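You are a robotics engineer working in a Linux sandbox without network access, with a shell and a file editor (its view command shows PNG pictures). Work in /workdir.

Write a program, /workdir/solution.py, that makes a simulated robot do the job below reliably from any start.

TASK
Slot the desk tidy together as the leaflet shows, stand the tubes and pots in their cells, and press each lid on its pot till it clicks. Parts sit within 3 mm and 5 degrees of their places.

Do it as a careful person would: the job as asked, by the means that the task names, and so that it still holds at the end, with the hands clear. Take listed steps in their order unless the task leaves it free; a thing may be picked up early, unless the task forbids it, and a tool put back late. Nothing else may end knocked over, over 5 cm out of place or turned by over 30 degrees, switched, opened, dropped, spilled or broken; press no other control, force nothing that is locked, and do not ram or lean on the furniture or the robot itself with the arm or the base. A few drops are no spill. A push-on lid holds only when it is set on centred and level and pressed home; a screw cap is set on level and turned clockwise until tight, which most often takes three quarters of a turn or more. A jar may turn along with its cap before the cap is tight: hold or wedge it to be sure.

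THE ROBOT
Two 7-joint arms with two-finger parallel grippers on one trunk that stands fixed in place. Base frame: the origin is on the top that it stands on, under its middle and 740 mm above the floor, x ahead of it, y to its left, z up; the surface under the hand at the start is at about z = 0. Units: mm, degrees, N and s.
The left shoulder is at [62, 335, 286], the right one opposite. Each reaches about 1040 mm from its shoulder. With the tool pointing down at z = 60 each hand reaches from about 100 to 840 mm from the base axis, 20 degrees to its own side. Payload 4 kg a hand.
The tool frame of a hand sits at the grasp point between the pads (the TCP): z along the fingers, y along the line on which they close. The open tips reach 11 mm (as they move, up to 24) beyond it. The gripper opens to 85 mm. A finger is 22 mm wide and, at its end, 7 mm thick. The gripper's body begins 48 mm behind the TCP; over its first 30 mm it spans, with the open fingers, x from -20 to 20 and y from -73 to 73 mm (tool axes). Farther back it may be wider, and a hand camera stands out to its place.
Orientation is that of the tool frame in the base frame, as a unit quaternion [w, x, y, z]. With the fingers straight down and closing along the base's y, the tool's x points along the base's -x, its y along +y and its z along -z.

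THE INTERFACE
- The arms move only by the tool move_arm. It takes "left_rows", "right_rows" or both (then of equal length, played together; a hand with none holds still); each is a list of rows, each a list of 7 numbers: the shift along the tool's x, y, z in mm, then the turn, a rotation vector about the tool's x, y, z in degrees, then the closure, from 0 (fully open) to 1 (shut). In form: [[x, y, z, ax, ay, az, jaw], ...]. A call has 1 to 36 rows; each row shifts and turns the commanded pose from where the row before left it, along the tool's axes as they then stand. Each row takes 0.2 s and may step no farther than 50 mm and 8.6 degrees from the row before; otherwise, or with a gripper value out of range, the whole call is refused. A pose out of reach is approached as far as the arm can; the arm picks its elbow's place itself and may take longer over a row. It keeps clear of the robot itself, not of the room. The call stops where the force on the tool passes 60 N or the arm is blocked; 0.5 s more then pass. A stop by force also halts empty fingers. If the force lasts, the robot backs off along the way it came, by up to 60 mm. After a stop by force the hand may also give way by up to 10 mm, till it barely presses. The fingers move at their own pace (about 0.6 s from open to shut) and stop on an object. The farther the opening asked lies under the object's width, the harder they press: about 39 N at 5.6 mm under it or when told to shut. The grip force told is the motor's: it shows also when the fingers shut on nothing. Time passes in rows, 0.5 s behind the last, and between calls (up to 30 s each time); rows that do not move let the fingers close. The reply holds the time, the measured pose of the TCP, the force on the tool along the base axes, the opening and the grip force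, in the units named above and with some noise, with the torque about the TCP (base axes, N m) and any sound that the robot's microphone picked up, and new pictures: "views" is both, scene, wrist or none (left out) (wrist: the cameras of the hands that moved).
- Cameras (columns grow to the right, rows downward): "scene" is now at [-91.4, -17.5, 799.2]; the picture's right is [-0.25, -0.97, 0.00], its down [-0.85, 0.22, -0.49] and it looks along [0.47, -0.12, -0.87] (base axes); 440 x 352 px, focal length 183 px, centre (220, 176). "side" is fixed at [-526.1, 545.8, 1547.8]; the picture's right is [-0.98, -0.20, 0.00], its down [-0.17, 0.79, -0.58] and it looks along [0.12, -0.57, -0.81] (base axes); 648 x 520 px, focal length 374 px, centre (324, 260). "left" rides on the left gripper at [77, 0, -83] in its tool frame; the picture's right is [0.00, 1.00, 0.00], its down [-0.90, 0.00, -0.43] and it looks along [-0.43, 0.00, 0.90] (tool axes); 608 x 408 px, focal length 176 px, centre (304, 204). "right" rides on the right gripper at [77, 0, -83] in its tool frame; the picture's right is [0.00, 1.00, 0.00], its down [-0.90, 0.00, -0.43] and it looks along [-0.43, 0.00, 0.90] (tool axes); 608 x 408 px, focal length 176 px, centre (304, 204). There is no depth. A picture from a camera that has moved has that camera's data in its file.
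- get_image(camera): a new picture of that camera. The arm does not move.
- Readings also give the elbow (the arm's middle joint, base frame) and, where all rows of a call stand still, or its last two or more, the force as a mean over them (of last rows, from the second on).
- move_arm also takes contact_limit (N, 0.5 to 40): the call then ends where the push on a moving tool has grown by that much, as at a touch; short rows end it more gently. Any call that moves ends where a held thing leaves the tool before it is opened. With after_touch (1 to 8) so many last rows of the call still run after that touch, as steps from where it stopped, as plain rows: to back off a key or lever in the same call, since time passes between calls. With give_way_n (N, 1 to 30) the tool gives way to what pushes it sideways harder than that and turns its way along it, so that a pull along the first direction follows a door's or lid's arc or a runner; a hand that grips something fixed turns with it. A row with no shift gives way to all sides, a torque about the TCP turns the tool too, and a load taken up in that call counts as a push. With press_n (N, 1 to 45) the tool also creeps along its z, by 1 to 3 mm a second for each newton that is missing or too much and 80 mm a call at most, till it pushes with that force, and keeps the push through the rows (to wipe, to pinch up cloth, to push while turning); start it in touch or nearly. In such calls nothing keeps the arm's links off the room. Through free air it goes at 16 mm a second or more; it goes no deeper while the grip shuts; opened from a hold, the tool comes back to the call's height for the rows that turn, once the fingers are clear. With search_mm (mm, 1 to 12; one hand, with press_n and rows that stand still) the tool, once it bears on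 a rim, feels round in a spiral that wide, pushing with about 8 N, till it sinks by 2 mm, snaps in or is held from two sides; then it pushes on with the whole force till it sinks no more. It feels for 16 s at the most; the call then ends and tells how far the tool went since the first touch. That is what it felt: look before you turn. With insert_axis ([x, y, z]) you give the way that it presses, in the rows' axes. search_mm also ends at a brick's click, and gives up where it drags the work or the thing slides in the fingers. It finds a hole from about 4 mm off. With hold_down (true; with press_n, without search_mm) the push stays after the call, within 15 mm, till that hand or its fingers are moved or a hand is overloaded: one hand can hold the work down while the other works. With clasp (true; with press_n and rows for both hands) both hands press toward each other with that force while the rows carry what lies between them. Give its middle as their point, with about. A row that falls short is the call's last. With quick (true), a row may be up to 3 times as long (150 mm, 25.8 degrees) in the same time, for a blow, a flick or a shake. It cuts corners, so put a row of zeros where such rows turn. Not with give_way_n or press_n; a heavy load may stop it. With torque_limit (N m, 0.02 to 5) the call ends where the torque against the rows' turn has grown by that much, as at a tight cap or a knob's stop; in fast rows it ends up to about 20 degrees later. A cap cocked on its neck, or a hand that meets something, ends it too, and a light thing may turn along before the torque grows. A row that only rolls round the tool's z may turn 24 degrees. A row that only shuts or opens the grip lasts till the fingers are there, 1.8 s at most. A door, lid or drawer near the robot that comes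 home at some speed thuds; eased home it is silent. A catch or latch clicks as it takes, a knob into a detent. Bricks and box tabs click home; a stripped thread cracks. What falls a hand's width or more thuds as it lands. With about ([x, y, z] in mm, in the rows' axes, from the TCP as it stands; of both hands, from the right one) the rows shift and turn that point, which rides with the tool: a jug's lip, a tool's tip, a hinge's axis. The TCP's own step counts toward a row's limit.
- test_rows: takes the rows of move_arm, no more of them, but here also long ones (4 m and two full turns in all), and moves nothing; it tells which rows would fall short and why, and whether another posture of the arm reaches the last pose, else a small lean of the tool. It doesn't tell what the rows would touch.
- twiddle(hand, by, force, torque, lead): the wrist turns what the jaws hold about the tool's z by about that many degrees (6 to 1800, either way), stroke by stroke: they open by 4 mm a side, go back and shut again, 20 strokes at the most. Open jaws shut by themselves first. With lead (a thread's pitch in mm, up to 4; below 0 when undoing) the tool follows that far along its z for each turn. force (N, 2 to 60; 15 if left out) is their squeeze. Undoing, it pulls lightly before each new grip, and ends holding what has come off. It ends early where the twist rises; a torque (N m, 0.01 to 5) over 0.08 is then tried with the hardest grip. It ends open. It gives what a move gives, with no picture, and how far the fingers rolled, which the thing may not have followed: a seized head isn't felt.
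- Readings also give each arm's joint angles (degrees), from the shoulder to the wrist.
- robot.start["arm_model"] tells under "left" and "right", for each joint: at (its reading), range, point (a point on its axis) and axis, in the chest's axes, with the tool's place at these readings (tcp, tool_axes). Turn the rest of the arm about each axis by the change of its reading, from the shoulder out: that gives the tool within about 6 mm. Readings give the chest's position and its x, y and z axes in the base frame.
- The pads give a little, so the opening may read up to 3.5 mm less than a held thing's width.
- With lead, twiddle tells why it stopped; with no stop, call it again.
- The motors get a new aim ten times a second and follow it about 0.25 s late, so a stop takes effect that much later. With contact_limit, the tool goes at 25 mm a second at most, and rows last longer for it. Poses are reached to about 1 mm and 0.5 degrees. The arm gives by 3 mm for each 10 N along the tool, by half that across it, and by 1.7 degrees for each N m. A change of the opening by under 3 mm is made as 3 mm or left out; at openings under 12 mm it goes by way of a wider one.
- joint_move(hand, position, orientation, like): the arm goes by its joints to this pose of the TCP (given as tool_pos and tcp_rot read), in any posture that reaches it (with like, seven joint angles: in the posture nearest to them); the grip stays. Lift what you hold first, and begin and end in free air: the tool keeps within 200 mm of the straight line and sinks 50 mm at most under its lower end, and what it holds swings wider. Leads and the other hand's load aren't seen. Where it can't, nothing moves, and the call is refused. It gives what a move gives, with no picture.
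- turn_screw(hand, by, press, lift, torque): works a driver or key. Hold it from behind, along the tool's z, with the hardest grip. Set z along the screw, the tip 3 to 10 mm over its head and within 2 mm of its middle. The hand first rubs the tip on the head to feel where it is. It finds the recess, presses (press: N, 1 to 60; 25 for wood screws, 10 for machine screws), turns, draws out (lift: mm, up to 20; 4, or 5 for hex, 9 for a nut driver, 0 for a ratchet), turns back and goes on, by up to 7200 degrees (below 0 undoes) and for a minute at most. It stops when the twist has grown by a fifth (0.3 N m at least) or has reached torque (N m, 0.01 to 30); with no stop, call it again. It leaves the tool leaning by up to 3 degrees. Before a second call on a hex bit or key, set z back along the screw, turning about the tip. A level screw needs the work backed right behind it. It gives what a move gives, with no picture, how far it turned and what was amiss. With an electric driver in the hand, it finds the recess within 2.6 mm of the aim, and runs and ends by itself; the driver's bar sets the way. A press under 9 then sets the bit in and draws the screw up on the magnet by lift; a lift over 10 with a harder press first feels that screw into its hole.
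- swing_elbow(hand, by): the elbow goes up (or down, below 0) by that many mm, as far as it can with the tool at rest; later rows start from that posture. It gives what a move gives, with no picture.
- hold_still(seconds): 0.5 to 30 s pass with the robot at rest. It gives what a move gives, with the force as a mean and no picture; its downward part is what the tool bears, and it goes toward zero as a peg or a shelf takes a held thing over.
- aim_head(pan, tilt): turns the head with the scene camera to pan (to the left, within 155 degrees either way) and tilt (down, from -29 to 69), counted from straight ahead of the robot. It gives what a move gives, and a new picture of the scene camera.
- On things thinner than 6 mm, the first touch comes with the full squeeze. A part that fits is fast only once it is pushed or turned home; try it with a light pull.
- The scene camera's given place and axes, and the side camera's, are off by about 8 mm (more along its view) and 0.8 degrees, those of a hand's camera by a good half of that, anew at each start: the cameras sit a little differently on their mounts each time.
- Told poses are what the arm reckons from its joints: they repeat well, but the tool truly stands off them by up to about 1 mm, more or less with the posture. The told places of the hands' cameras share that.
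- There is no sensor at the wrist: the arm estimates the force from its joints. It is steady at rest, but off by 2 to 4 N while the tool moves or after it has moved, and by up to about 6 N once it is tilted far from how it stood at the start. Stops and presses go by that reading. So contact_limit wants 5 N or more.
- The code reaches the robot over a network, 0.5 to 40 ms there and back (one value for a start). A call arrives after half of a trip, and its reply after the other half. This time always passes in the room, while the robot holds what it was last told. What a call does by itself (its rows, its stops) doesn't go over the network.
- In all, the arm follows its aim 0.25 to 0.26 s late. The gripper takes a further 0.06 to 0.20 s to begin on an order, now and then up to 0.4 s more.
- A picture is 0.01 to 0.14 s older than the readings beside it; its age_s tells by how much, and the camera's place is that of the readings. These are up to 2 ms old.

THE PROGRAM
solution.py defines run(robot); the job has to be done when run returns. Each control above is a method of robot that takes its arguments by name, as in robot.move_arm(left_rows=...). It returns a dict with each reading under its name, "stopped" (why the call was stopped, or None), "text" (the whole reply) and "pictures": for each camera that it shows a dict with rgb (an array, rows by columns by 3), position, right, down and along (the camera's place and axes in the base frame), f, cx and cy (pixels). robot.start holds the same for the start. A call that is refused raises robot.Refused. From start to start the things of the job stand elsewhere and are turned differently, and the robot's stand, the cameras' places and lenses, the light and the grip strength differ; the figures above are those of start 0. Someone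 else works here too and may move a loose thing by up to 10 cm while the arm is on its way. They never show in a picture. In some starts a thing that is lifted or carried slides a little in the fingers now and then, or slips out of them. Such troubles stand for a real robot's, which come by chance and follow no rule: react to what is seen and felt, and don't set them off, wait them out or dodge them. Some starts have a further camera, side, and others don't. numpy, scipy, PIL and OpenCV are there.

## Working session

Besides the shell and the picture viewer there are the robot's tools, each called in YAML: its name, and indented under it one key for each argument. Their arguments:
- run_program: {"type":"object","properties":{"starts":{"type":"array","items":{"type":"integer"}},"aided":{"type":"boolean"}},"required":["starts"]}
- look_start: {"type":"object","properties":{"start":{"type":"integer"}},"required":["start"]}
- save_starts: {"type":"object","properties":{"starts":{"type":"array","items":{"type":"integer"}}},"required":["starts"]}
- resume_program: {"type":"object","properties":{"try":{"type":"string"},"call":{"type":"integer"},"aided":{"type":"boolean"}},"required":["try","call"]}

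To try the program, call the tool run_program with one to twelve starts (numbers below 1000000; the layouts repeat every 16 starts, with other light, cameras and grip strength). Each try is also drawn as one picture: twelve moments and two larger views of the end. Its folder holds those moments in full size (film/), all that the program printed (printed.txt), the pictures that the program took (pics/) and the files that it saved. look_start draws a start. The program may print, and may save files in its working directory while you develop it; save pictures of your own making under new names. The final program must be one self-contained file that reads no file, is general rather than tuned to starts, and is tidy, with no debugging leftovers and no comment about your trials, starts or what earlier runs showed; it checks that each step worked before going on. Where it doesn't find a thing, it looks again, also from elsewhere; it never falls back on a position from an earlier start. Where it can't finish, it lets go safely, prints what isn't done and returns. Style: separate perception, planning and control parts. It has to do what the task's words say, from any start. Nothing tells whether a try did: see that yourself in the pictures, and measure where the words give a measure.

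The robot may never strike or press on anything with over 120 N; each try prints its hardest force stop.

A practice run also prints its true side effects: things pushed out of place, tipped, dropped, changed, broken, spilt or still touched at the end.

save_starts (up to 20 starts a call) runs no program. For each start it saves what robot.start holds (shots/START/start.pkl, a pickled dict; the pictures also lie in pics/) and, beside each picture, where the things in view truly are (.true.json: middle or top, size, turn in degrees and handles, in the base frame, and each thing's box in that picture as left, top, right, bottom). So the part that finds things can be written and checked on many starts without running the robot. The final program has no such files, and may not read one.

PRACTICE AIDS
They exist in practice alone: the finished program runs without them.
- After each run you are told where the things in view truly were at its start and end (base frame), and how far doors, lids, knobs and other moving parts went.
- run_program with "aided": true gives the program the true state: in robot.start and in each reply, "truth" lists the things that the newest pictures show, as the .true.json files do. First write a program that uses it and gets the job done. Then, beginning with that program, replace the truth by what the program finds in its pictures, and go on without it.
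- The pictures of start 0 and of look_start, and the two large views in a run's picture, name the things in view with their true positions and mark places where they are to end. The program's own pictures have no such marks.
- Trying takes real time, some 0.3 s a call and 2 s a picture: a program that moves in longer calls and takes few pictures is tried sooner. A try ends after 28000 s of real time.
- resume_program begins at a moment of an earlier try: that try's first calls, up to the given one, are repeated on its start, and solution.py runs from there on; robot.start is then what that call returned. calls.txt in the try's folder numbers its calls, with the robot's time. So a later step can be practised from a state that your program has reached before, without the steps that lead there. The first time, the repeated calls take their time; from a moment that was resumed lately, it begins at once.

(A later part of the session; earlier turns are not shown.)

run_program:
  starts: [103,104,105,106,107,108,109,110,111,112,113,114]
  aided: false

```text
start 103: the program ran to its end; ended at 1410 s after 829 calls; force stops 0; side effects: none; picture: runs/028_start103/film.png
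truly, at the start (base frame, mm): grooved base middle [329.0, 15.0, 8.0], turned -93.0 degrees; sloping panel middle [355.0, 263.0, 43.0], turned -90.0 degrees; sloping panel middle [355.0, 229.0, 43.0], turned -90.0 degrees; sloping panel middle [355.0, 195.0, 43.0], turned -90.0 degrees; sloping panel middle [355.0, 161.0, 43.0], turned -90.0 degrees; low slotted panel middle [436.0, 0.0, 23.0], turned -90.0 degrees; medium slotted panel middle [470.0, 0.0, 30.0], turned -90.0 degrees; tall slotted panel middle [504.0, 0.0, 37.0], turned -90.0 degrees; blue pen tube middle [536.0, -222.0, 56.0], turned -73.0 degrees; teal pen tube middle [487.0, -310.0, 50.0], turned 115.0 degrees; purple pen tube middle [89.0, -126.0, 44.0], turned -121.0 degrees; red little pot middle [280.0, -210.0, 31.0], turned 108.0 degrees; orange little pot middle [114.0, -45.0, 31.0], turned -32.0 degrees; yellow little pot middle [430.0, -146.0, 31.0], turned 52.0 degrees; red pot lid middle [181.0, 31.0, 13.0], turned 123.0 degrees; orange pot lid middle [149.0, 143.0, 13.0], turned 175.0 degrees
truly, at the end (base frame, mm): grooved base middle [330.0, 14.0, 8.0], turned -93.0 degrees; sloping panel middle [335.0, 99.0, 44.0], turned -93.0 degrees; sloping panel middle [331.0, 43.0, 44.0], turned -93.0 degrees; sloping panel middle [328.0, -13.0, 44.0], turned -93.0 degrees; sloping panel middle [325.0, -69.0, 44.0], turned -93.0 degrees; low slotted panel middle [273.0, 18.0, 32.0], turned -93.0 degrees; medium slotted panel middle [330.0, 15.0, 39.0], turned -93.0 degrees; tall slotted panel middle [385.0, 11.0, 46.0], turned -93.0 degrees; blue pen tube middle [362.0, 69.0, 71.0], turned -36.0 degrees; teal pen tube middle [358.0, 13.0, 65.0], turned 162.0 degrees; purple pen tube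 middle [356.0, -43.0, 59.0], turned -5.0 degrees; red little pot middle [305.0, 71.0, 46.0], turned -114.0 degrees; orange little pot middle [302.0, 18.0, 46.0], turned -113.0 degrees; yellow little pot middle [299.0, -40.0, 46.0], turned 91.0 degrees; red pot lid middle [305.0, 71.0, 84.0], turned 110.0 degrees; orange pot lid middle [302.0, 18.0, 84.0], turned 151.0 degrees

start 104: the program ran to its end; ended at 974 s after 679 calls; force stops 0; side effects: none; picture: runs/028_start104/film.png
truly, at the start (base frame, mm): grooved base middle [202.0, 18.0, 8.0], turned 117.0 degrees; sloping panel middle [355.0, 263.0, 43.0], turned -90.0 degrees; sloping panel middle [355.0, 229.0, 43.0], turned -90.0 degrees; sloping panel middle [355.0, 195.0, 43.0], turned -90.0 degrees; sloping panel middle [355.0, 161.0, 43.0], turned -90.0 degrees; low slotted panel middle [436.0, 0.0, 23.0], turned -90.0 degrees; medium slotted panel middle [470.0, 0.0, 30.0], turned -90.0 degrees; tall slotted panel middle [504.0, 0.0, 37.0], turned -90.0 degrees; blue pen tube middle [513.0, -268.0, 56.0], turned -125.0 degrees; teal pen tube middle [496.0, -161.0, 50.0], turned 161.0 degrees; purple pen tube middle [376.0, -147.0, 44.0], turned -110.0 degrees; red little pot middle [375.0, 86.0, 31.0], turned -72.0 degrees; orange little pot middle [296.0, -193.0, 31.0], turned -15.0 degrees; yellow little pot middle [336.0, -293.0, 31.0], turned 27.0 degrees; red pot lid middle [175.0, 219.0, 13.0], turned -20.0 degrees; orange pot lid middle [420.0, 308.0, 13.0], turned -66.0 degrees
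truly, at the end (base frame, mm): grooved base middle [197.0, 16.0, 8.0], turned 117.0 degrees; sloping panel middle [236.0, -58.0, 44.0], turned 117.0 degrees; sloping panel middle [210.0, -8.0, 44.0], turned 117.0 degrees; sloping panel middle [185.0, 42.0, 44.0], turned 117.0 degrees; sloping panel middle [159.0, 91.0, 44.0], turned 117.0 degrees; low slotted panel middle [247.0, 42.0, 32.0], turned 117.0 degrees; medium slotted panel middle [198.0, 17.0, 39.0], turned 117.0 degrees; tall slotted panel middle [148.0, -8.0, 46.0], turned 117.0 degrees; blue pen tube middle [197.0, -46.0, 71.0], turned -67.0 degrees; teal pen tube middle [172.0, 3.0, 65.0], turned -152.0 degrees; purple pen tube middle [147.0, 53.0, 59.0], turned -63.0 degrees; red little pot middle [247.0, -22.0, 46.0], turned 35.0 degrees; orange little pot middle [223.0, 29.0, 46.0], turned 61.0 degrees; yellow little pot middle [197.0, 79.0, 46.0], turned 102.0 degrees; red pot lid middle [247.0, -22.0, 84.0], turned -43.0 degrees; orange pot lid middle [223.0, 29.0, 84.0], turned -119.0 degrees

start 105: the program ran to its end; ended at 904 s after 632 calls; force stops 0; side effects: none; picture: runs/028_start105/film.png
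truly, at the start (base frame, mm): grooved base middle [327.0, -75.0, 8.0], turned -94.0 degrees; sloping panel middle [355.0, 163.0, 43.0], turned -90.0 degrees; sloping panel middle [355.0, 129.0, 43.0], turned -90.0 degrees; sloping panel middle [355.0, 95.0, 43.0], turned -90.0 degrees; sloping panel middle [355.0, 61.0, 43.0], turned -90.0 degrees; low slotted panel middle [436.0, -100.0, 23.0], turned -90.0 degrees; medium slotted panel middle [470.0, -100.0, 30.0], turned -90.0 degrees; tall slotted panel middle [504.0, -100.0, 37.0], turned -90.0 degrees; blue pen tube middle [486.0, -276.0, 56.0], turned -76.0 degrees; teal pen tube middle [270.0, -322.0, 50.0], turned 73.0 degrees; purple pen tube middle [361.0, -226.0, 44.0], turned -154.0 degrees; red little pot middle [198.0, -233.0, 31.0], turned -57.0 degrees; orange little pot middle [161.0, -131.0, 31.0], turned -34.0 degrees; yellow little pot middle [402.0, -354.0, 31.0], turned 113.0 degrees; red pot lid middle [115.0, -1.0, 13.0], turned 41.0 degrees; orange pot lid middle [476.0, 77.0, 13.0], turned 81.0 degrees
truly, at the end (base frame, mm): grooved base middle [315.0, -75.0, 8.0], turned -95.0 degrees; sloping panel middle [322.0, 9.0, 44.0], turned -95.0 degrees; sloping panel middle [317.0, -47.0, 44.0], turned -95.0 degrees; sloping panel middle [311.0, -103.0, 44.0], turned -95.0 degrees; sloping panel middle [306.0, -159.0, 44.0], turned -95.0 degrees; low slotted panel middle [258.0, -70.0, 32.0], turned -95.0 degrees; medium slotted panel middle [314.0, -75.0, 39.0], turned -95.0 degrees; tall slotted panel middle [370.0, -80.0, 46.0], turned -95.0 degrees; blue pen tube middle [348.0, -22.0, 71.0], turned -12.0 degrees; teal pen tube middle [342.0, -77.0, 65.0], turned 129.0 degrees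; purple pen tube middle [337.0, -133.0, 59.0], turned -39.0 degrees; red little pot middle [292.0, -17.0, 46.0], turned -40.0 degrees; orange little pot middle [287.0, -71.0, 46.0], turned 1.0 degrees; yellow little pot middle [281.0, -128.0, 46.0], turned 159.0 degrees; red pot lid middle [292.0, -17.0, 84.0], turned 36.0 degrees; orange pot lid middle [287.0, -71.0, 84.0], turned 86.0 degrees

start 106: the program ran to its end; ended at 839 s after 636 calls; force stops 0; side effects: none; picture: runs/028_start106/film.png
truly, at the start (base frame, mm): grooved base middle [333.0, 15.0, 8.0], turned -88.0 degrees; sloping panel middle [355.0, 263.0, 43.0], turned -90.0 degrees; sloping panel middle [355.0, 229.0, 43.0], turned -90.0 degrees; sloping panel middle [355.0, 195.0, 43.0], turned -90.0 degrees; sloping panel middle [355.0, 161.0, 43.0], turned -90.0 degrees; low slotted panel middle [436.0, 0.0, 23.0], turned -90.0 degrees; medium slotted panel middle [470.0, 0.0, 30.0], turned -90.0 degrees; tall slotted panel middle [504.0, 0.0, 37.0], turned -90.0 degrees; blue pen tube middle [333.0, -306.0, 56.0], turned -151.0 degrees; teal pen tube middle [411.0, -260.0, 50.0], turned 49.0 degrees; purple pen tube middle [100.0, 87.0, 44.0], turned -77.0 degrees; red little pot middle [166.0, -59.0, 31.0], turned -156.0 degrees; orange little pot middle [288.0, -179.0, 31.0], turned -42.0 degrees; yellow little pot middle [98.0, -147.0, 31.0], turned 44.0 degrees; red pot lid middle [200.0, 109.0, 13.0], turned 15.0 degrees; orange pot lid middle [383.0, -166.0, 13.0], turned -162.0 degrees
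truly, at the end (base frame, mm): grooved base middle [335.0, 14.0, 8.0], turned -88.0 degrees; sloping panel middle [332.0, 98.0, 44.0], turned -88.0 degrees; sloping panel middle [334.0, 42.0, 44.0], turned -88.0 degrees; sloping panel middle [336.0, -14.0, 44.0], turned -88.0 degrees; sloping panel middle [338.0, -70.0, 44.0], turned -88.0 degrees; low slotted panel middle [279.0, 12.0, 32.0], turned -88.0 degrees; medium slotted panel middle [335.0, 14.0, 39.0], turned -88.0 degrees; tall slotted panel middle [391.0, 16.0, 46.0], turned -88.0 degrees; blue pen tube middle [361.0, 72.0, 71.0], turned -99.0 degrees; teal pen tube middle [364.0, 17.0, 65.0], turned 91.0 degrees; purple pen tube middle [366.0, -40.0, 59.0], turned 25.0 degrees; red little pot middle [306.0, 70.0, 46.0], turned -174.0 degrees; orange little pot middle [307.0, 14.0, 46.0], turned 30.0 degrees; yellow little pot middle [308.0, -43.0, 46.0], turned 65.0 degrees; red pot lid middle [306.0, 70.0, 84.0], turned 27.0 degrees; orange pot lid middle [307.0, 14.0, 84.0], turned -160.0 degrees

start 107: the program ran to its end; ended at 819 s after 593 calls; force stops 0; side effects: none; picture: runs/028_start107/film.png
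truly, at the start (base frame, mm): grooved base middle [310.0, -54.0, 8.0], turned -86.0 degrees; sloping panel middle [355.0, 213.0, 43.0], turned -90.0 degrees; sloping panel middle [355.0, 179.0, 43.0], turned -90.0 degrees; sloping panel middle [355.0, 145.0, 43.0], turned -90.0 degrees; sloping panel middle [355.0, 111.0, 43.0], turned -90.0 degrees; low slotted panel middle [436.0, -50.0, 23.0], turned -90.0 degrees; medium slotted panel middle [470.0, -50.0, 30.0], turned -90.0 degrees; tall slotted panel middle [504.0, -50.0, 37.0], turned -90.0 degrees; blue pen tube middle [574.0, -342.0, 56.0], turned -114.0 degrees; teal pen tube middle [470.0, -226.0, 50.0], turned -97.0 degrees; purple pen tube middle [375.0, -238.0, 44.0], turned -7.0 degrees; red little pot middle [168.0, -248.0, 31.0], turned 24.0 degrees; orange little pot middle [164.0, -167.0, 31.0], turned 118.0 degrees; yellow little pot middle [495.0, -314.0, 31.0], turned -78.0 degrees; red pot lid middle [124.0, 59.0, 13.0], turned -70.0 degrees; orange pot lid middle [478.0, 91.0, 13.0], turned -90.0 degrees
truly, at the end (base frame, mm): grooved base middle [316.0, -54.0, 8.0], turned -86.0 degrees; sloping panel middle [309.0, 30.0, 44.0], turned -86.0 degrees; sloping panel middle [314.0, -26.0, 44.0], turned -86.0 degrees; sloping panel middle [318.0, -82.0, 44.0], turned -86.0 degrees; sloping panel middle [323.0, -138.0, 44.0], turned -86.0 degrees; low slotted panel middle [260.0, -59.0, 32.0], turned -85.0 degrees; medium slotted panel middle [316.0, -55.0, 39.0], turned -85.0 degrees; tall slotted panel middle [372.0, -50.0, 46.0], turned -85.0 degrees; blue pen tube middle [341.0, 5.0, 71.0], turned -60.0 degrees; teal pen tube middle [344.0, -52.0, 65.0], turned -62.0 degrees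; purple pen tube middle [348.0, -106.0, 59.0], turned -3.0 degrees; red little pot middle [284.0, 1.0, 46.0], turned 158.0 degrees; orange little pot middle [287.0, -56.0, 46.0], turned 144.0 degrees; yellow little pot middle [292.0, -112.0, 46.0], turned -44.0 degrees; red pot lid middle [284.0, 1.0, 84.0], turned -95.0 degrees; orange pot lid middle [287.0, -56.0, 84.0], turned -85.0 degrees

start 108: the program ran to its end; ended at 1027 s after 687 calls; force stops 0; side effects: none; picture: runs/028_start108/film.png
truly, at the start (base frame, mm): grooved base middle [313.0, -84.0, 8.0], turned -89.0 degrees; sloping panel middle [355.0, 163.0, 43.0], turned -90.0 degrees; sloping panel middle [355.0, 129.0, 43.0], turned -90.0 degrees; sloping panel middle [355.0, 95.0, 43.0], turned -90.0 degrees; sloping panel middle [355.0, 61.0, 43.0], turned -90.0 degrees; low slotted panel middle [436.0, -100.0, 23.0], turned -90.0 degrees; medium slotted panel middle [470.0, -100.0, 30.0], turned -90.0 degrees; tall slotted panel middle [504.0, -100.0, 37.0], turned -90.0 degrees; blue pen tube middle [525.0, -405.0, 56.0], turned -66.0 degrees; teal pen tube middle [425.0, -320.0, 50.0], turned -115.0 degrees; purple pen tube middle [375.0, -231.0, 44.0], turned 68.0 degrees; red little pot middle [154.0, -196.0, 31.0], turned 124.0 degrees; orange little pot middle [243.0, -246.0, 31.0], turned 39.0 degrees; yellow little pot middle [180.0, -395.0, 31.0], turned -66.0 degrees; red pot lid middle [107.0, -86.0, 13.0], turned -58.0 degrees; orange pot lid middle [611.0, 173.0, 13.0], turned 156.0 degrees
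truly, at the end (base frame, mm): grooved base middle [310.0, -85.0, 8.0], turned -89.0 degrees; sloping panel middle [308.0, -2.0, 44.0], turned -89.0 degrees; sloping panel middle [309.0, -58.0, 44.0], turned -89.0 degrees; sloping panel middle [310.0, -114.0, 44.0], turned -89.0 degrees; sloping panel middle [311.0, -170.0, 44.0], turned -89.0 degrees; low slotted panel middle [254.0, -87.0, 32.0], turned -89.0 degrees; medium slotted panel middle [310.0, -86.0, 39.0], turned -89.0 degrees; tall slotted panel middle [366.0, -85.0, 46.0], turned -89.0 degrees; blue pen tube middle [337.0, -29.0, 71.0], turned -5.0 degrees; teal pen tube middle [338.0, -84.0, 65.0], turned -84.0 degrees; purple pen tube middle [340.0, -141.0, 59.0], turned 178.0 degrees; red little pot middle [281.0, -30.0, 46.0], turned 125.0 degrees; orange little pot middle [282.0, -85.0, 46.0], turned 52.0 degrees; yellow little pot middle [283.0, -142.0, 46.0], turned -4.0 degrees; red pot lid middle [281.0, -30.0, 84.0], turned -87.0 degrees; orange pot lid middle [282.0, -85.0, 84.0], turned 107.0 degrees

start 109: the program ran to its end; ended at 856 s after 606 calls; force stops 0; side effects: none; picture: runs/028_start109/film.png
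truly, at the start (base frame, mm): grooved base middle [283.0, 14.0, 8.0], turned -90.0 degrees; sloping panel middle [355.0, 263.0, 43.0], turned -90.0 degrees; sloping panel middle [355.0, 229.0, 43.0], turned -90.0 degrees; sloping panel middle [355.0, 195.0, 43.0], turned -90.0 degrees; sloping panel middle [355.0, 161.0, 43.0], turned -90.0 degrees; low slotted panel middle [436.0, 0.0, 23.0], turned -90.0 degrees; medium slotted panel middle [470.0, 0.0, 30.0], turned -90.0 degrees; tall slotted panel middle [504.0, 0.0, 37.0], turned -90.0 degrees; blue pen tube middle [470.0, -197.0, 56.0], turned -111.0 degrees; teal pen tube middle [244.0, -133.0, 50.0], turned -137.0 degrees; purple pen tube middle [375.0, -231.0, 44.0], turned 90.0 degrees; red little pot middle [527.0, -282.0, 31.0], turned 36.0 degrees; orange little pot middle [147.0, 87.0, 31.0], turned 47.0 degrees; yellow little pot middle [107.0, -113.0, 31.0], turned -146.0 degrees; red pot lid middle [166.0, 176.0, 13.0], turned -65.0 degrees; orange pot lid middle [490.0, 222.0, 13.0], turned 177.0 degrees
truly, at the end (base frame, mm): grooved base middle [291.0, 13.0, 8.0], turned -89.0 degrees; sloping panel middle [289.0, 96.0, 44.0], turned -89.0 degrees; sloping panel middle [290.0, 40.0, 44.0], turned -89.0 degrees; sloping panel middle [291.0, -16.0, 44.0], turned -89.0 degrees; sloping panel middle [292.0, -72.0, 44.0], turned -89.0 degrees; low slotted panel middle [235.0, 11.0, 32.0], turned -89.0 degrees; medium slotted panel middle [291.0, 12.0, 39.0], turned -89.0 degrees; tall slotted panel middle [347.0, 13.0, 46.0], turned -89.0 degrees; blue pen tube middle [317.0, 69.0, 71.0], turned -70.0 degrees; teal pen tube middle [320.0, 14.0, 65.0], turned -115.0 degrees; purple pen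 tube middle [319.0, -43.0, 59.0], turned 91.0 degrees; red little pot middle [262.0, 68.0, 46.0], turned 175.0 degrees; orange little pot middle [263.0, 13.0, 46.0], turned 29.0 degrees; yellow little pot middle [263.0, -45.0, 46.0], turned -125.0 degrees; red pot lid middle [262.0, 68.0, 84.0], turned -75.0 degrees; orange pot lid middle [263.0, 13.0, 84.0], turned 137.0 degrees

start 110: the program ran to its end; ended at 985 s after 534 calls; force stops 0; side effects: none; picture: runs/028_start110/film.png
truly, at the start (base frame, mm): grooved base middle [309.0, -80.0, 8.0], turned -87.0 degrees; sloping panel middle [355.0, 163.0, 43.0], turned -90.0 degrees; sloping panel middle [355.0, 129.0, 43.0], turned -90.0 degrees; sloping panel middle [355.0, 95.0, 43.0], turned -90.0 degrees; sloping panel middle [355.0, 61.0, 43.0], turned -90.0 degrees; low slotted panel middle [436.0, -100.0, 23.0], turned -90.0 degrees; medium slotted panel middle [470.0, -100.0, 30.0], turned -90.0 degrees; tall slotted panel middle [504.0, -100.0, 37.0], turned -90.0 degrees; blue pen tube middle [305.0, -238.0, 56.0], turned -35.0 degrees; teal pen tube middle [450.0, -419.0, 50.0], turned -161.0 degrees; purple pen tube middle [449.0, -302.0, 44.0], turned -118.0 degrees; red little pot middle [259.0, -322.0, 31.0], turned -110.0 degrees; orange little pot middle [146.0, -148.0, 31.0], turned 96.0 degrees; yellow little pot middle [358.0, -367.0, 31.0], turned 124.0 degrees; red pot lid middle [167.0, 74.0, 13.0], turned 160.0 degrees; orange pot lid middle [483.0, 56.0, 13.0], turned 19.0 degrees
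truly, at the end (base frame, mm): grooved base middle [303.0, -82.0, 8.0], turned -88.0 degrees; sloping panel middle [299.0, 1.0, 44.0], turned -88.0 degrees; sloping panel middle [302.0, -55.0, 44.0], turned -88.0 degrees; sloping panel middle [304.0, -111.0, 44.0], turned -88.0 degrees; sloping panel middle [307.0, -167.0, 44.0], turned -88.0 degrees; low slotted panel middle [412.0, -110.0, 10.0], turned -90.0 degrees; medium slotted panel middle [303.0, -83.0, 39.0], turned -87.0 degrees; tall slotted panel middle [359.0, -81.0, 46.0], turned -88.0 degrees; blue pen tube middle [305.0, -238.0, 56.0], turned -35.0 degrees; teal pen tube middle [450.0, -419.0, 50.0], turned -161.0 degrees; purple pen tube middle [449.0, -302.0, 44.0], turned -118.0 degrees; red little pot middle [259.0, -322.0, 31.0], turned -110.0 degrees; orange little pot middle [146.0, -148.0, 31.0], turned 96.0 degrees; yellow little pot middle [358.0, -367.0, 31.0], turned 124.0 degrees; red pot lid middle [167.0, 74.0, 13.0], turned 160.0 degrees; orange pot lid middle [483.0, 56.0, 13.0], turned 19.0 degrees
Not finished: the low slotted panel could not be taken.  Not fitted: low slotted panel, purple tube, teal tube, blue tube, red pot, orange pot, yellow pot, red pot lid, orange pot lid, yellow pot lid.

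start 111: the program ran to its end; ended at 835 s after 617 calls; force stops 0; side effects: none; picture: runs/028_start111/film.png
truly, at the start (base frame, mm): grooved base middle [299.0, -38.0, 8.0], turned -88.0 degrees; sloping panel middle [355.0, 213.0, 43.0], turned -90.0 degrees; sloping panel middle [355.0, 179.0, 43.0], turned -90.0 degrees; sloping panel middle [355.0, 145.0, 43.0], turned -90.0 degrees; sloping panel middle [355.0, 111.0, 43.0], turned -90.0 degrees; low slotted panel middle [436.0, -50.0, 23.0], turned -90.0 degrees; medium slotted panel middle [470.0, -50.0, 30.0], turned -90.0 degrees; tall slotted panel middle [504.0, -50.0, 37.0], turned -90.0 degrees; blue pen tube middle [433.0, -235.0, 56.0], turned -96.0 degrees; teal pen tube middle [439.0, -364.0, 50.0], turned -179.0 degrees; purple pen tube middle [163.0, -24.0, 44.0], turned -173.0 degrees; red little pot middle [236.0, -233.0, 31.0], turned -99.0 degrees; orange little pot middle [308.0, -199.0, 31.0], turned -32.0 degrees; yellow little pot middle [574.0, -318.0, 31.0], turned -42.0 degrees; red pot lid middle [146.0, 187.0, 13.0], turned 56.0 degrees; orange pot lid middle [481.0, 92.0, 13.0], turned -6.0 degrees
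truly, at the end (base frame, mm): grooved base middle [307.0, -38.0, 8.0], turned -87.0 degrees; sloping panel middle [303.0, 45.0, 44.0], turned -87.0 degrees; sloping panel middle [305.0, -11.0, 44.0], turned -87.0 degrees; sloping panel middle [308.0, -67.0, 44.0], turned -87.0 degrees; sloping panel middle [310.0, -123.0, 44.0], turned -87.0 degrees; low slotted panel middle [250.0, -42.0, 32.0], turned -88.0 degrees; medium slotted panel middle [306.0, -39.0, 39.0], turned -87.0 degrees; tall slotted panel middle [363.0, -37.0, 46.0], turned -87.0 degrees; blue pen tube middle [332.0, 20.0, 71.0], turned -54.0 degrees; teal pen tube middle [334.0, -37.0, 65.0], turned -127.0 degrees; purple pen tube middle [338.0, -92.0, 59.0], turned -80.0 degrees; red little pot middle [276.0, 16.0, 46.0], turned -98.0 degrees; orange little pot middle [278.0, -39.0, 46.0], turned -29.0 degrees; yellow little pot middle [280.0, -95.0, 46.0], turned -71.0 degrees; red pot lid middle [276.0, 16.0, 84.0], turned 29.0 degrees; orange pot lid middle [278.0, -39.0, 84.0], turned 7.0 degrees

start 112: the program ran to its end; ended at 997 s after 681 calls; force stops 0; side effects: none; picture: runs/028_start112/film.png
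truly, at the start (base frame, mm): grooved base middle [230.0, -117.0, 8.0], turned -6.0 degrees; sloping panel middle [355.0, 163.0, 43.0], turned -90.0 degrees; sloping panel middle [355.0, 129.0, 43.0], turned -90.0 degrees; sloping panel middle [355.0, 95.0, 43.0], turned -90.0 degrees; sloping panel middle [355.0, 61.0, 43.0], turned -90.0 degrees; low slotted panel middle [436.0, -100.0, 23.0], turned -90.0 degrees; medium slotted panel middle [470.0, -100.0, 30.0], turned -90.0 degrees; tall slotted panel middle [504.0, -100.0, 37.0], turned -90.0 degrees; blue pen tube middle [424.0, -285.0, 56.0], turned 99.0 degrees; teal pen tube middle [391.0, -382.0, 50.0], turned 6.0 degrees; purple pen tube middle [110.0, -248.0, 44.0], turned -104.0 degrees; red little pot middle [177.0, -351.0, 31.0], turned -178.0 degrees; orange little pot middle [299.0, -243.0, 31.0], turned -86.0 degrees; yellow little pot middle [489.0, -409.0, 31.0], turned 30.0 degrees; red pot lid middle [193.0, 123.0, 13.0], turned -98.0 degrees; orange pot lid middle [482.0, 180.0, 13.0], turned 17.0 degrees
truly, at the end (base frame, mm): grooved base middle [232.0, -112.0, 8.0], turned -5.0 degrees; sloping panel middle [149.0, -105.0, 44.0], turned -6.0 degrees; sloping panel middle [204.0, -110.0, 44.0], turned -6.0 degrees; sloping panel middle [260.0, -116.0, 44.0], turned -6.0 degrees; sloping panel middle [316.0, -121.0, 44.0], turned -6.0 degrees; low slotted panel middle [227.0, -169.0, 32.0], turned -5.0 degrees; medium slotted panel middle [233.0, -113.0, 39.0], turned -6.0 degrees; tall slotted panel middle [238.0, -57.0, 46.0], turned -5.0 degrees; blue pen tube middle [180.0, -79.0, 71.0], turned 154.0 degrees; teal pen tube middle [236.0, -85.0, 65.0], turned 111.0 degrees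; purple pen tube middle [291.0, -89.0, 59.0], turned -83.0 degrees; red little pot middle [174.0, -135.0, 46.0], turned 56.0 degrees; orange little pot middle [229.0, -141.0, 46.0], turned 61.0 degrees; yellow little pot middle [285.0, -147.0, 46.0], turned 113.0 degrees; red pot lid middle [174.0, -135.0, 84.0], turned -115.0 degrees; orange pot lid middle [229.0, -141.0, 84.0], turned -29.0 degrees

start 113: the program ran to its end; ended at 1356 s after 853 calls; force stops 0; side effects: none; picture: runs/028_start113/film.png
truly, at the start (base frame, mm): grooved base middle [311.0, -45.0, 8.0], turned -86.0 degrees; sloping panel middle [355.0, 213.0, 43.0], turned -90.0 degrees; sloping panel middle [355.0, 179.0, 43.0], turned -90.0 degrees; sloping panel middle [355.0, 145.0, 43.0], turned -90.0 degrees; sloping panel middle [355.0, 111.0, 43.0], turned -90.0 degrees; low slotted panel middle [436.0, -50.0, 23.0], turned -90.0 degrees; medium slotted panel middle [470.0, -50.0, 30.0], turned -90.0 degrees; tall slotted panel middle [504.0, -50.0, 37.0], turned -90.0 degrees; blue pen tube middle [344.0, -364.0, 56.0], turned -23.0 degrees; teal pen tube middle [159.0, -227.0, 50.0], turned -55.0 degrees; purple pen tube middle [463.0, -228.0, 44.0], turned -122.0 degrees; red little pot middle [250.0, -208.0, 31.0], turned -99.0 degrees; orange little pot middle [178.0, 7.0, 31.0], turned -134.0 degrees; yellow little pot middle [592.0, -321.0, 31.0], turned -123.0 degrees; red pot lid middle [135.0, -91.0, 13.0], turned 119.0 degrees; orange pot lid middle [576.0, 233.0, 13.0], turned 123.0 degrees
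truly, at the end (base frame, mm): grooved base middle [318.0, -44.0, 8.0], turned -86.0 degrees; sloping panel middle [311.0, 39.0, 44.0], turned -86.0 degrees; sloping panel middle [315.0, -17.0, 44.0], turned -86.0 degrees; sloping panel middle [319.0, -73.0, 44.0], turned -86.0 degrees; sloping panel middle [323.0, -129.0, 44.0], turned -86.0 degrees; low slotted panel middle [261.0, -49.0, 32.0], turned -86.0 degrees; medium slotted panel middle [317.0, -45.0, 39.0], turned -86.0 degrees; tall slotted panel middle [373.0, -41.0, 46.0], turned -86.0 degrees; blue pen tube middle [342.0, 14.0, 71.0], turned 31.0 degrees; teal pen tube middle [345.0, -44.0, 65.0], turned -32.0 degrees; purple pen tube middle [352.0, -101.0, 59.0], turned -98.0 degrees; red little pot middle [286.0, 10.0, 46.0], turned -124.0 degrees; orange little pot middle [289.0, -47.0, 46.0], turned -90.0 degrees; yellow little pot middle [292.0, -103.0, 46.0], turned -159.0 degrees; red pot lid middle [286.0, 10.0, 84.0], turned 84.0 degrees; orange pot lid middle [660.0, 257.0, 13.0], turned 123.0 degrees
Not finished: the orange pot lid was not found.  Not fitted: orange pot lid.

start 114: the program ran to its end; ended at 938 s after 650 calls; force stops 0; side effects: none; picture: runs/028_start114/film.png
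truly, at the start (base frame, mm): grooved base middle [276.0, -60.0, 8.0], turned 6.0 degrees; sloping panel middle [355.0, 263.0, 43.0], turned -90.0 degrees; sloping panel middle [355.0, 229.0, 43.0], turned -90.0 degrees; sloping panel middle [355.0, 195.0, 43.0], turned -90.0 degrees; sloping panel middle [355.0, 161.0, 43.0], turned -90.0 degrees; low slotted panel middle [436.0, 0.0, 23.0], turned -90.0 degrees; medium slotted panel middle [470.0, 0.0, 30.0], turned -90.0 degrees; tall slotted panel middle [504.0, 0.0, 37.0], turned -90.0 degrees; blue pen tube middle [491.0, -310.0, 56.0], turned -43.0 degrees; teal pen tube middle [460.0, -198.0, 50.0], turned -17.0 degrees; purple pen tube middle [365.0, -253.0, 44.0], turned 57.0 degrees; red little pot middle [122.0, -17.0, 31.0], turned 92.0 degrees; orange little pot middle [361.0, -326.0, 31.0], turned 89.0 degrees; yellow little pot middle [247.0, -200.0, 31.0], turned -170.0 degrees; red pot lid middle [86.0, 116.0, 13.0], turned 68.0 degrees; orange pot lid middle [495.0, 259.0, 13.0], turned 102.0 degrees
truly, at the end (base frame, mm): grooved base middle [277.0, -53.0, 8.0], turned 6.0 degrees; sloping panel middle [195.0, -62.0, 44.0], turned 6.0 degrees; sloping panel middle [250.0, -56.0, 44.0], turned 6.0 degrees; sloping panel middle [306.0, -50.0, 44.0], turned 6.0 degrees; sloping panel middle [362.0, -44.0, 44.0], turned 6.0 degrees; low slotted panel middle [284.0, -109.0, 32.0], turned 6.0 degrees; medium slotted panel middle [278.0, -53.0, 39.0], turned 6.0 degrees; tall slotted panel middle [272.0, 3.0, 46.0], turned 6.0 degrees; blue pen tube middle [219.0, -32.0, 71.0], turned 13.0 degrees; teal pen tube middle [275.0, -26.0, 65.0], turned 78.0 degrees; purple pen tube middle [329.0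, -20.0, 59.0], turned 84.0 degrees; red little pot middle [225.0, -87.0, 46.0], turned 39.0 degrees; orange little pot middle [281.0, -81.0, 46.0], turned 166.0 degrees; yellow little pot middle [337.0, -76.0, 46.0], turned -114.0 degrees; red pot lid middle [225.0, -87.0, 84.0], turned 34.0 degrees; orange pot lid middle [281.0, -81.0, 84.0], turned 48.0 degrees
```

View /workdir/runs/028_start110/film.png

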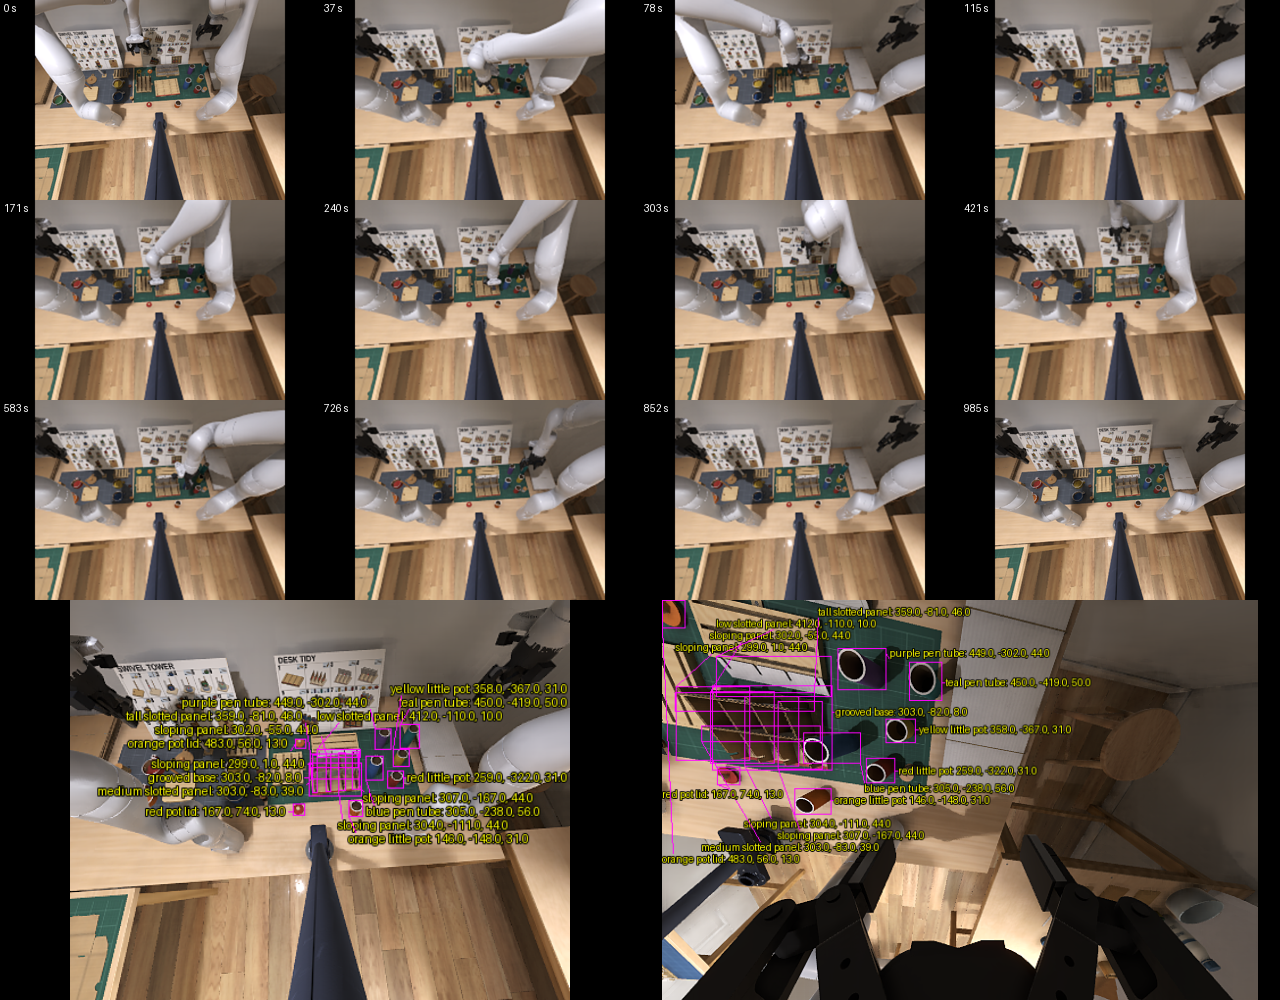

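View /workdir/runs/028_start113/film.png

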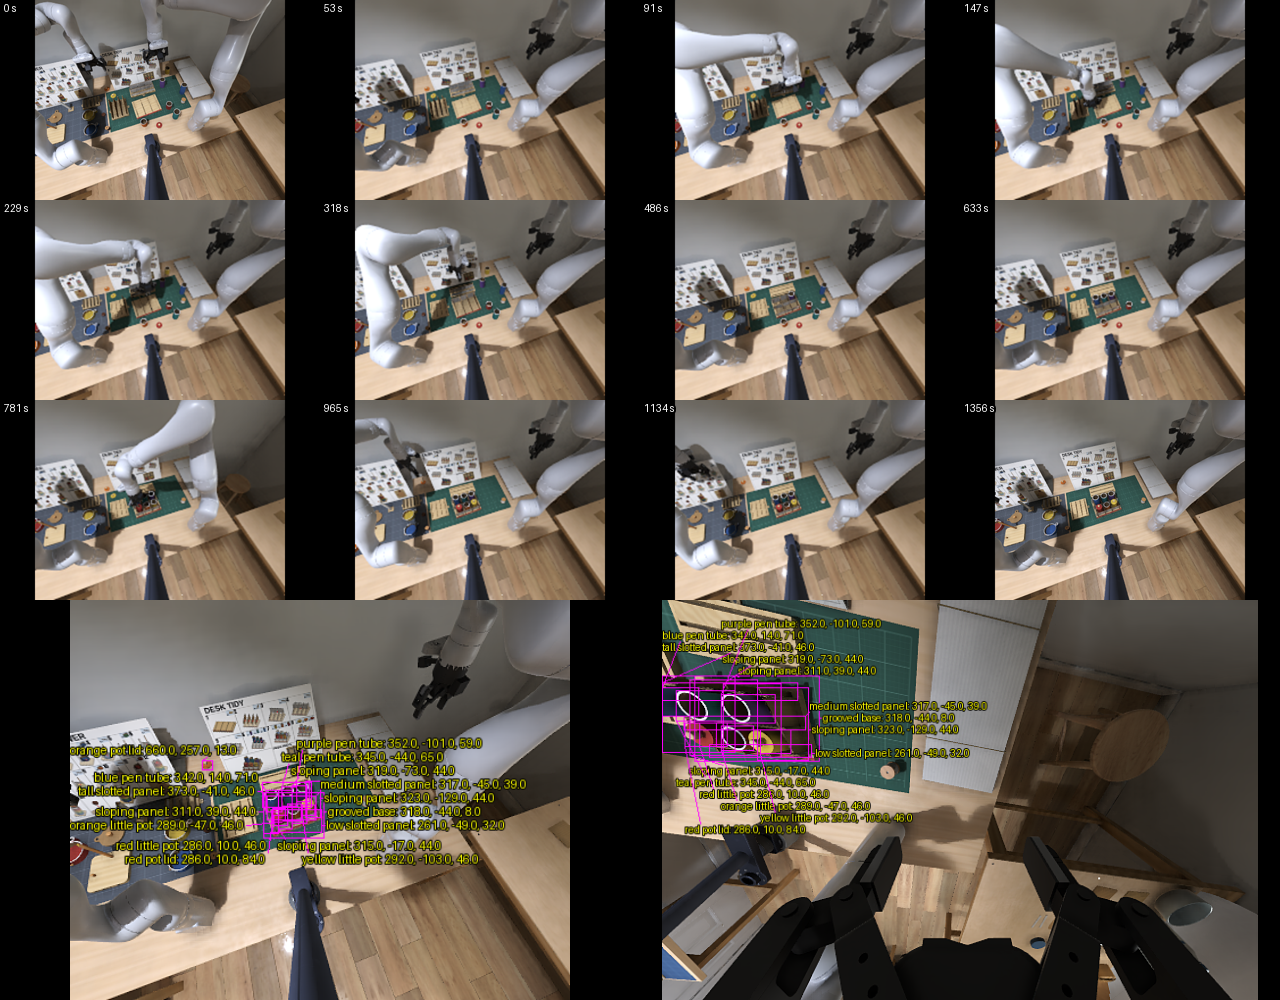

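```bash
cd /workdir/runs/028_start110; ls; ls pics | wc -l; ls pics | tail -5; head -5 calls.txt | cut -c1-200; cat pics/$(ls pics | grep json | tail -1)
```

```text
calls.txt
film
film.png
pics
printed.txt
solution.py
260
580_right.png
584_right.json
584_right.png
586_right.json
586_right.png
1 5.7 s joint_move
2 13.6 s joint_move
3 14.3 s move_arm
4 15.0 s move_arm
5 18.0 s move_arm
{"position": [411.2, -110.3, 283.8], "right": [0.3435, -0.9392, -0.0015], "down": [-0.8445, -0.3096, 0.4368], "along": [-0.4108, -0.1488, -0.8995], "f": 176.3, "cx": 304.0, "cy": 204.0, "age_s": 0.106}
```

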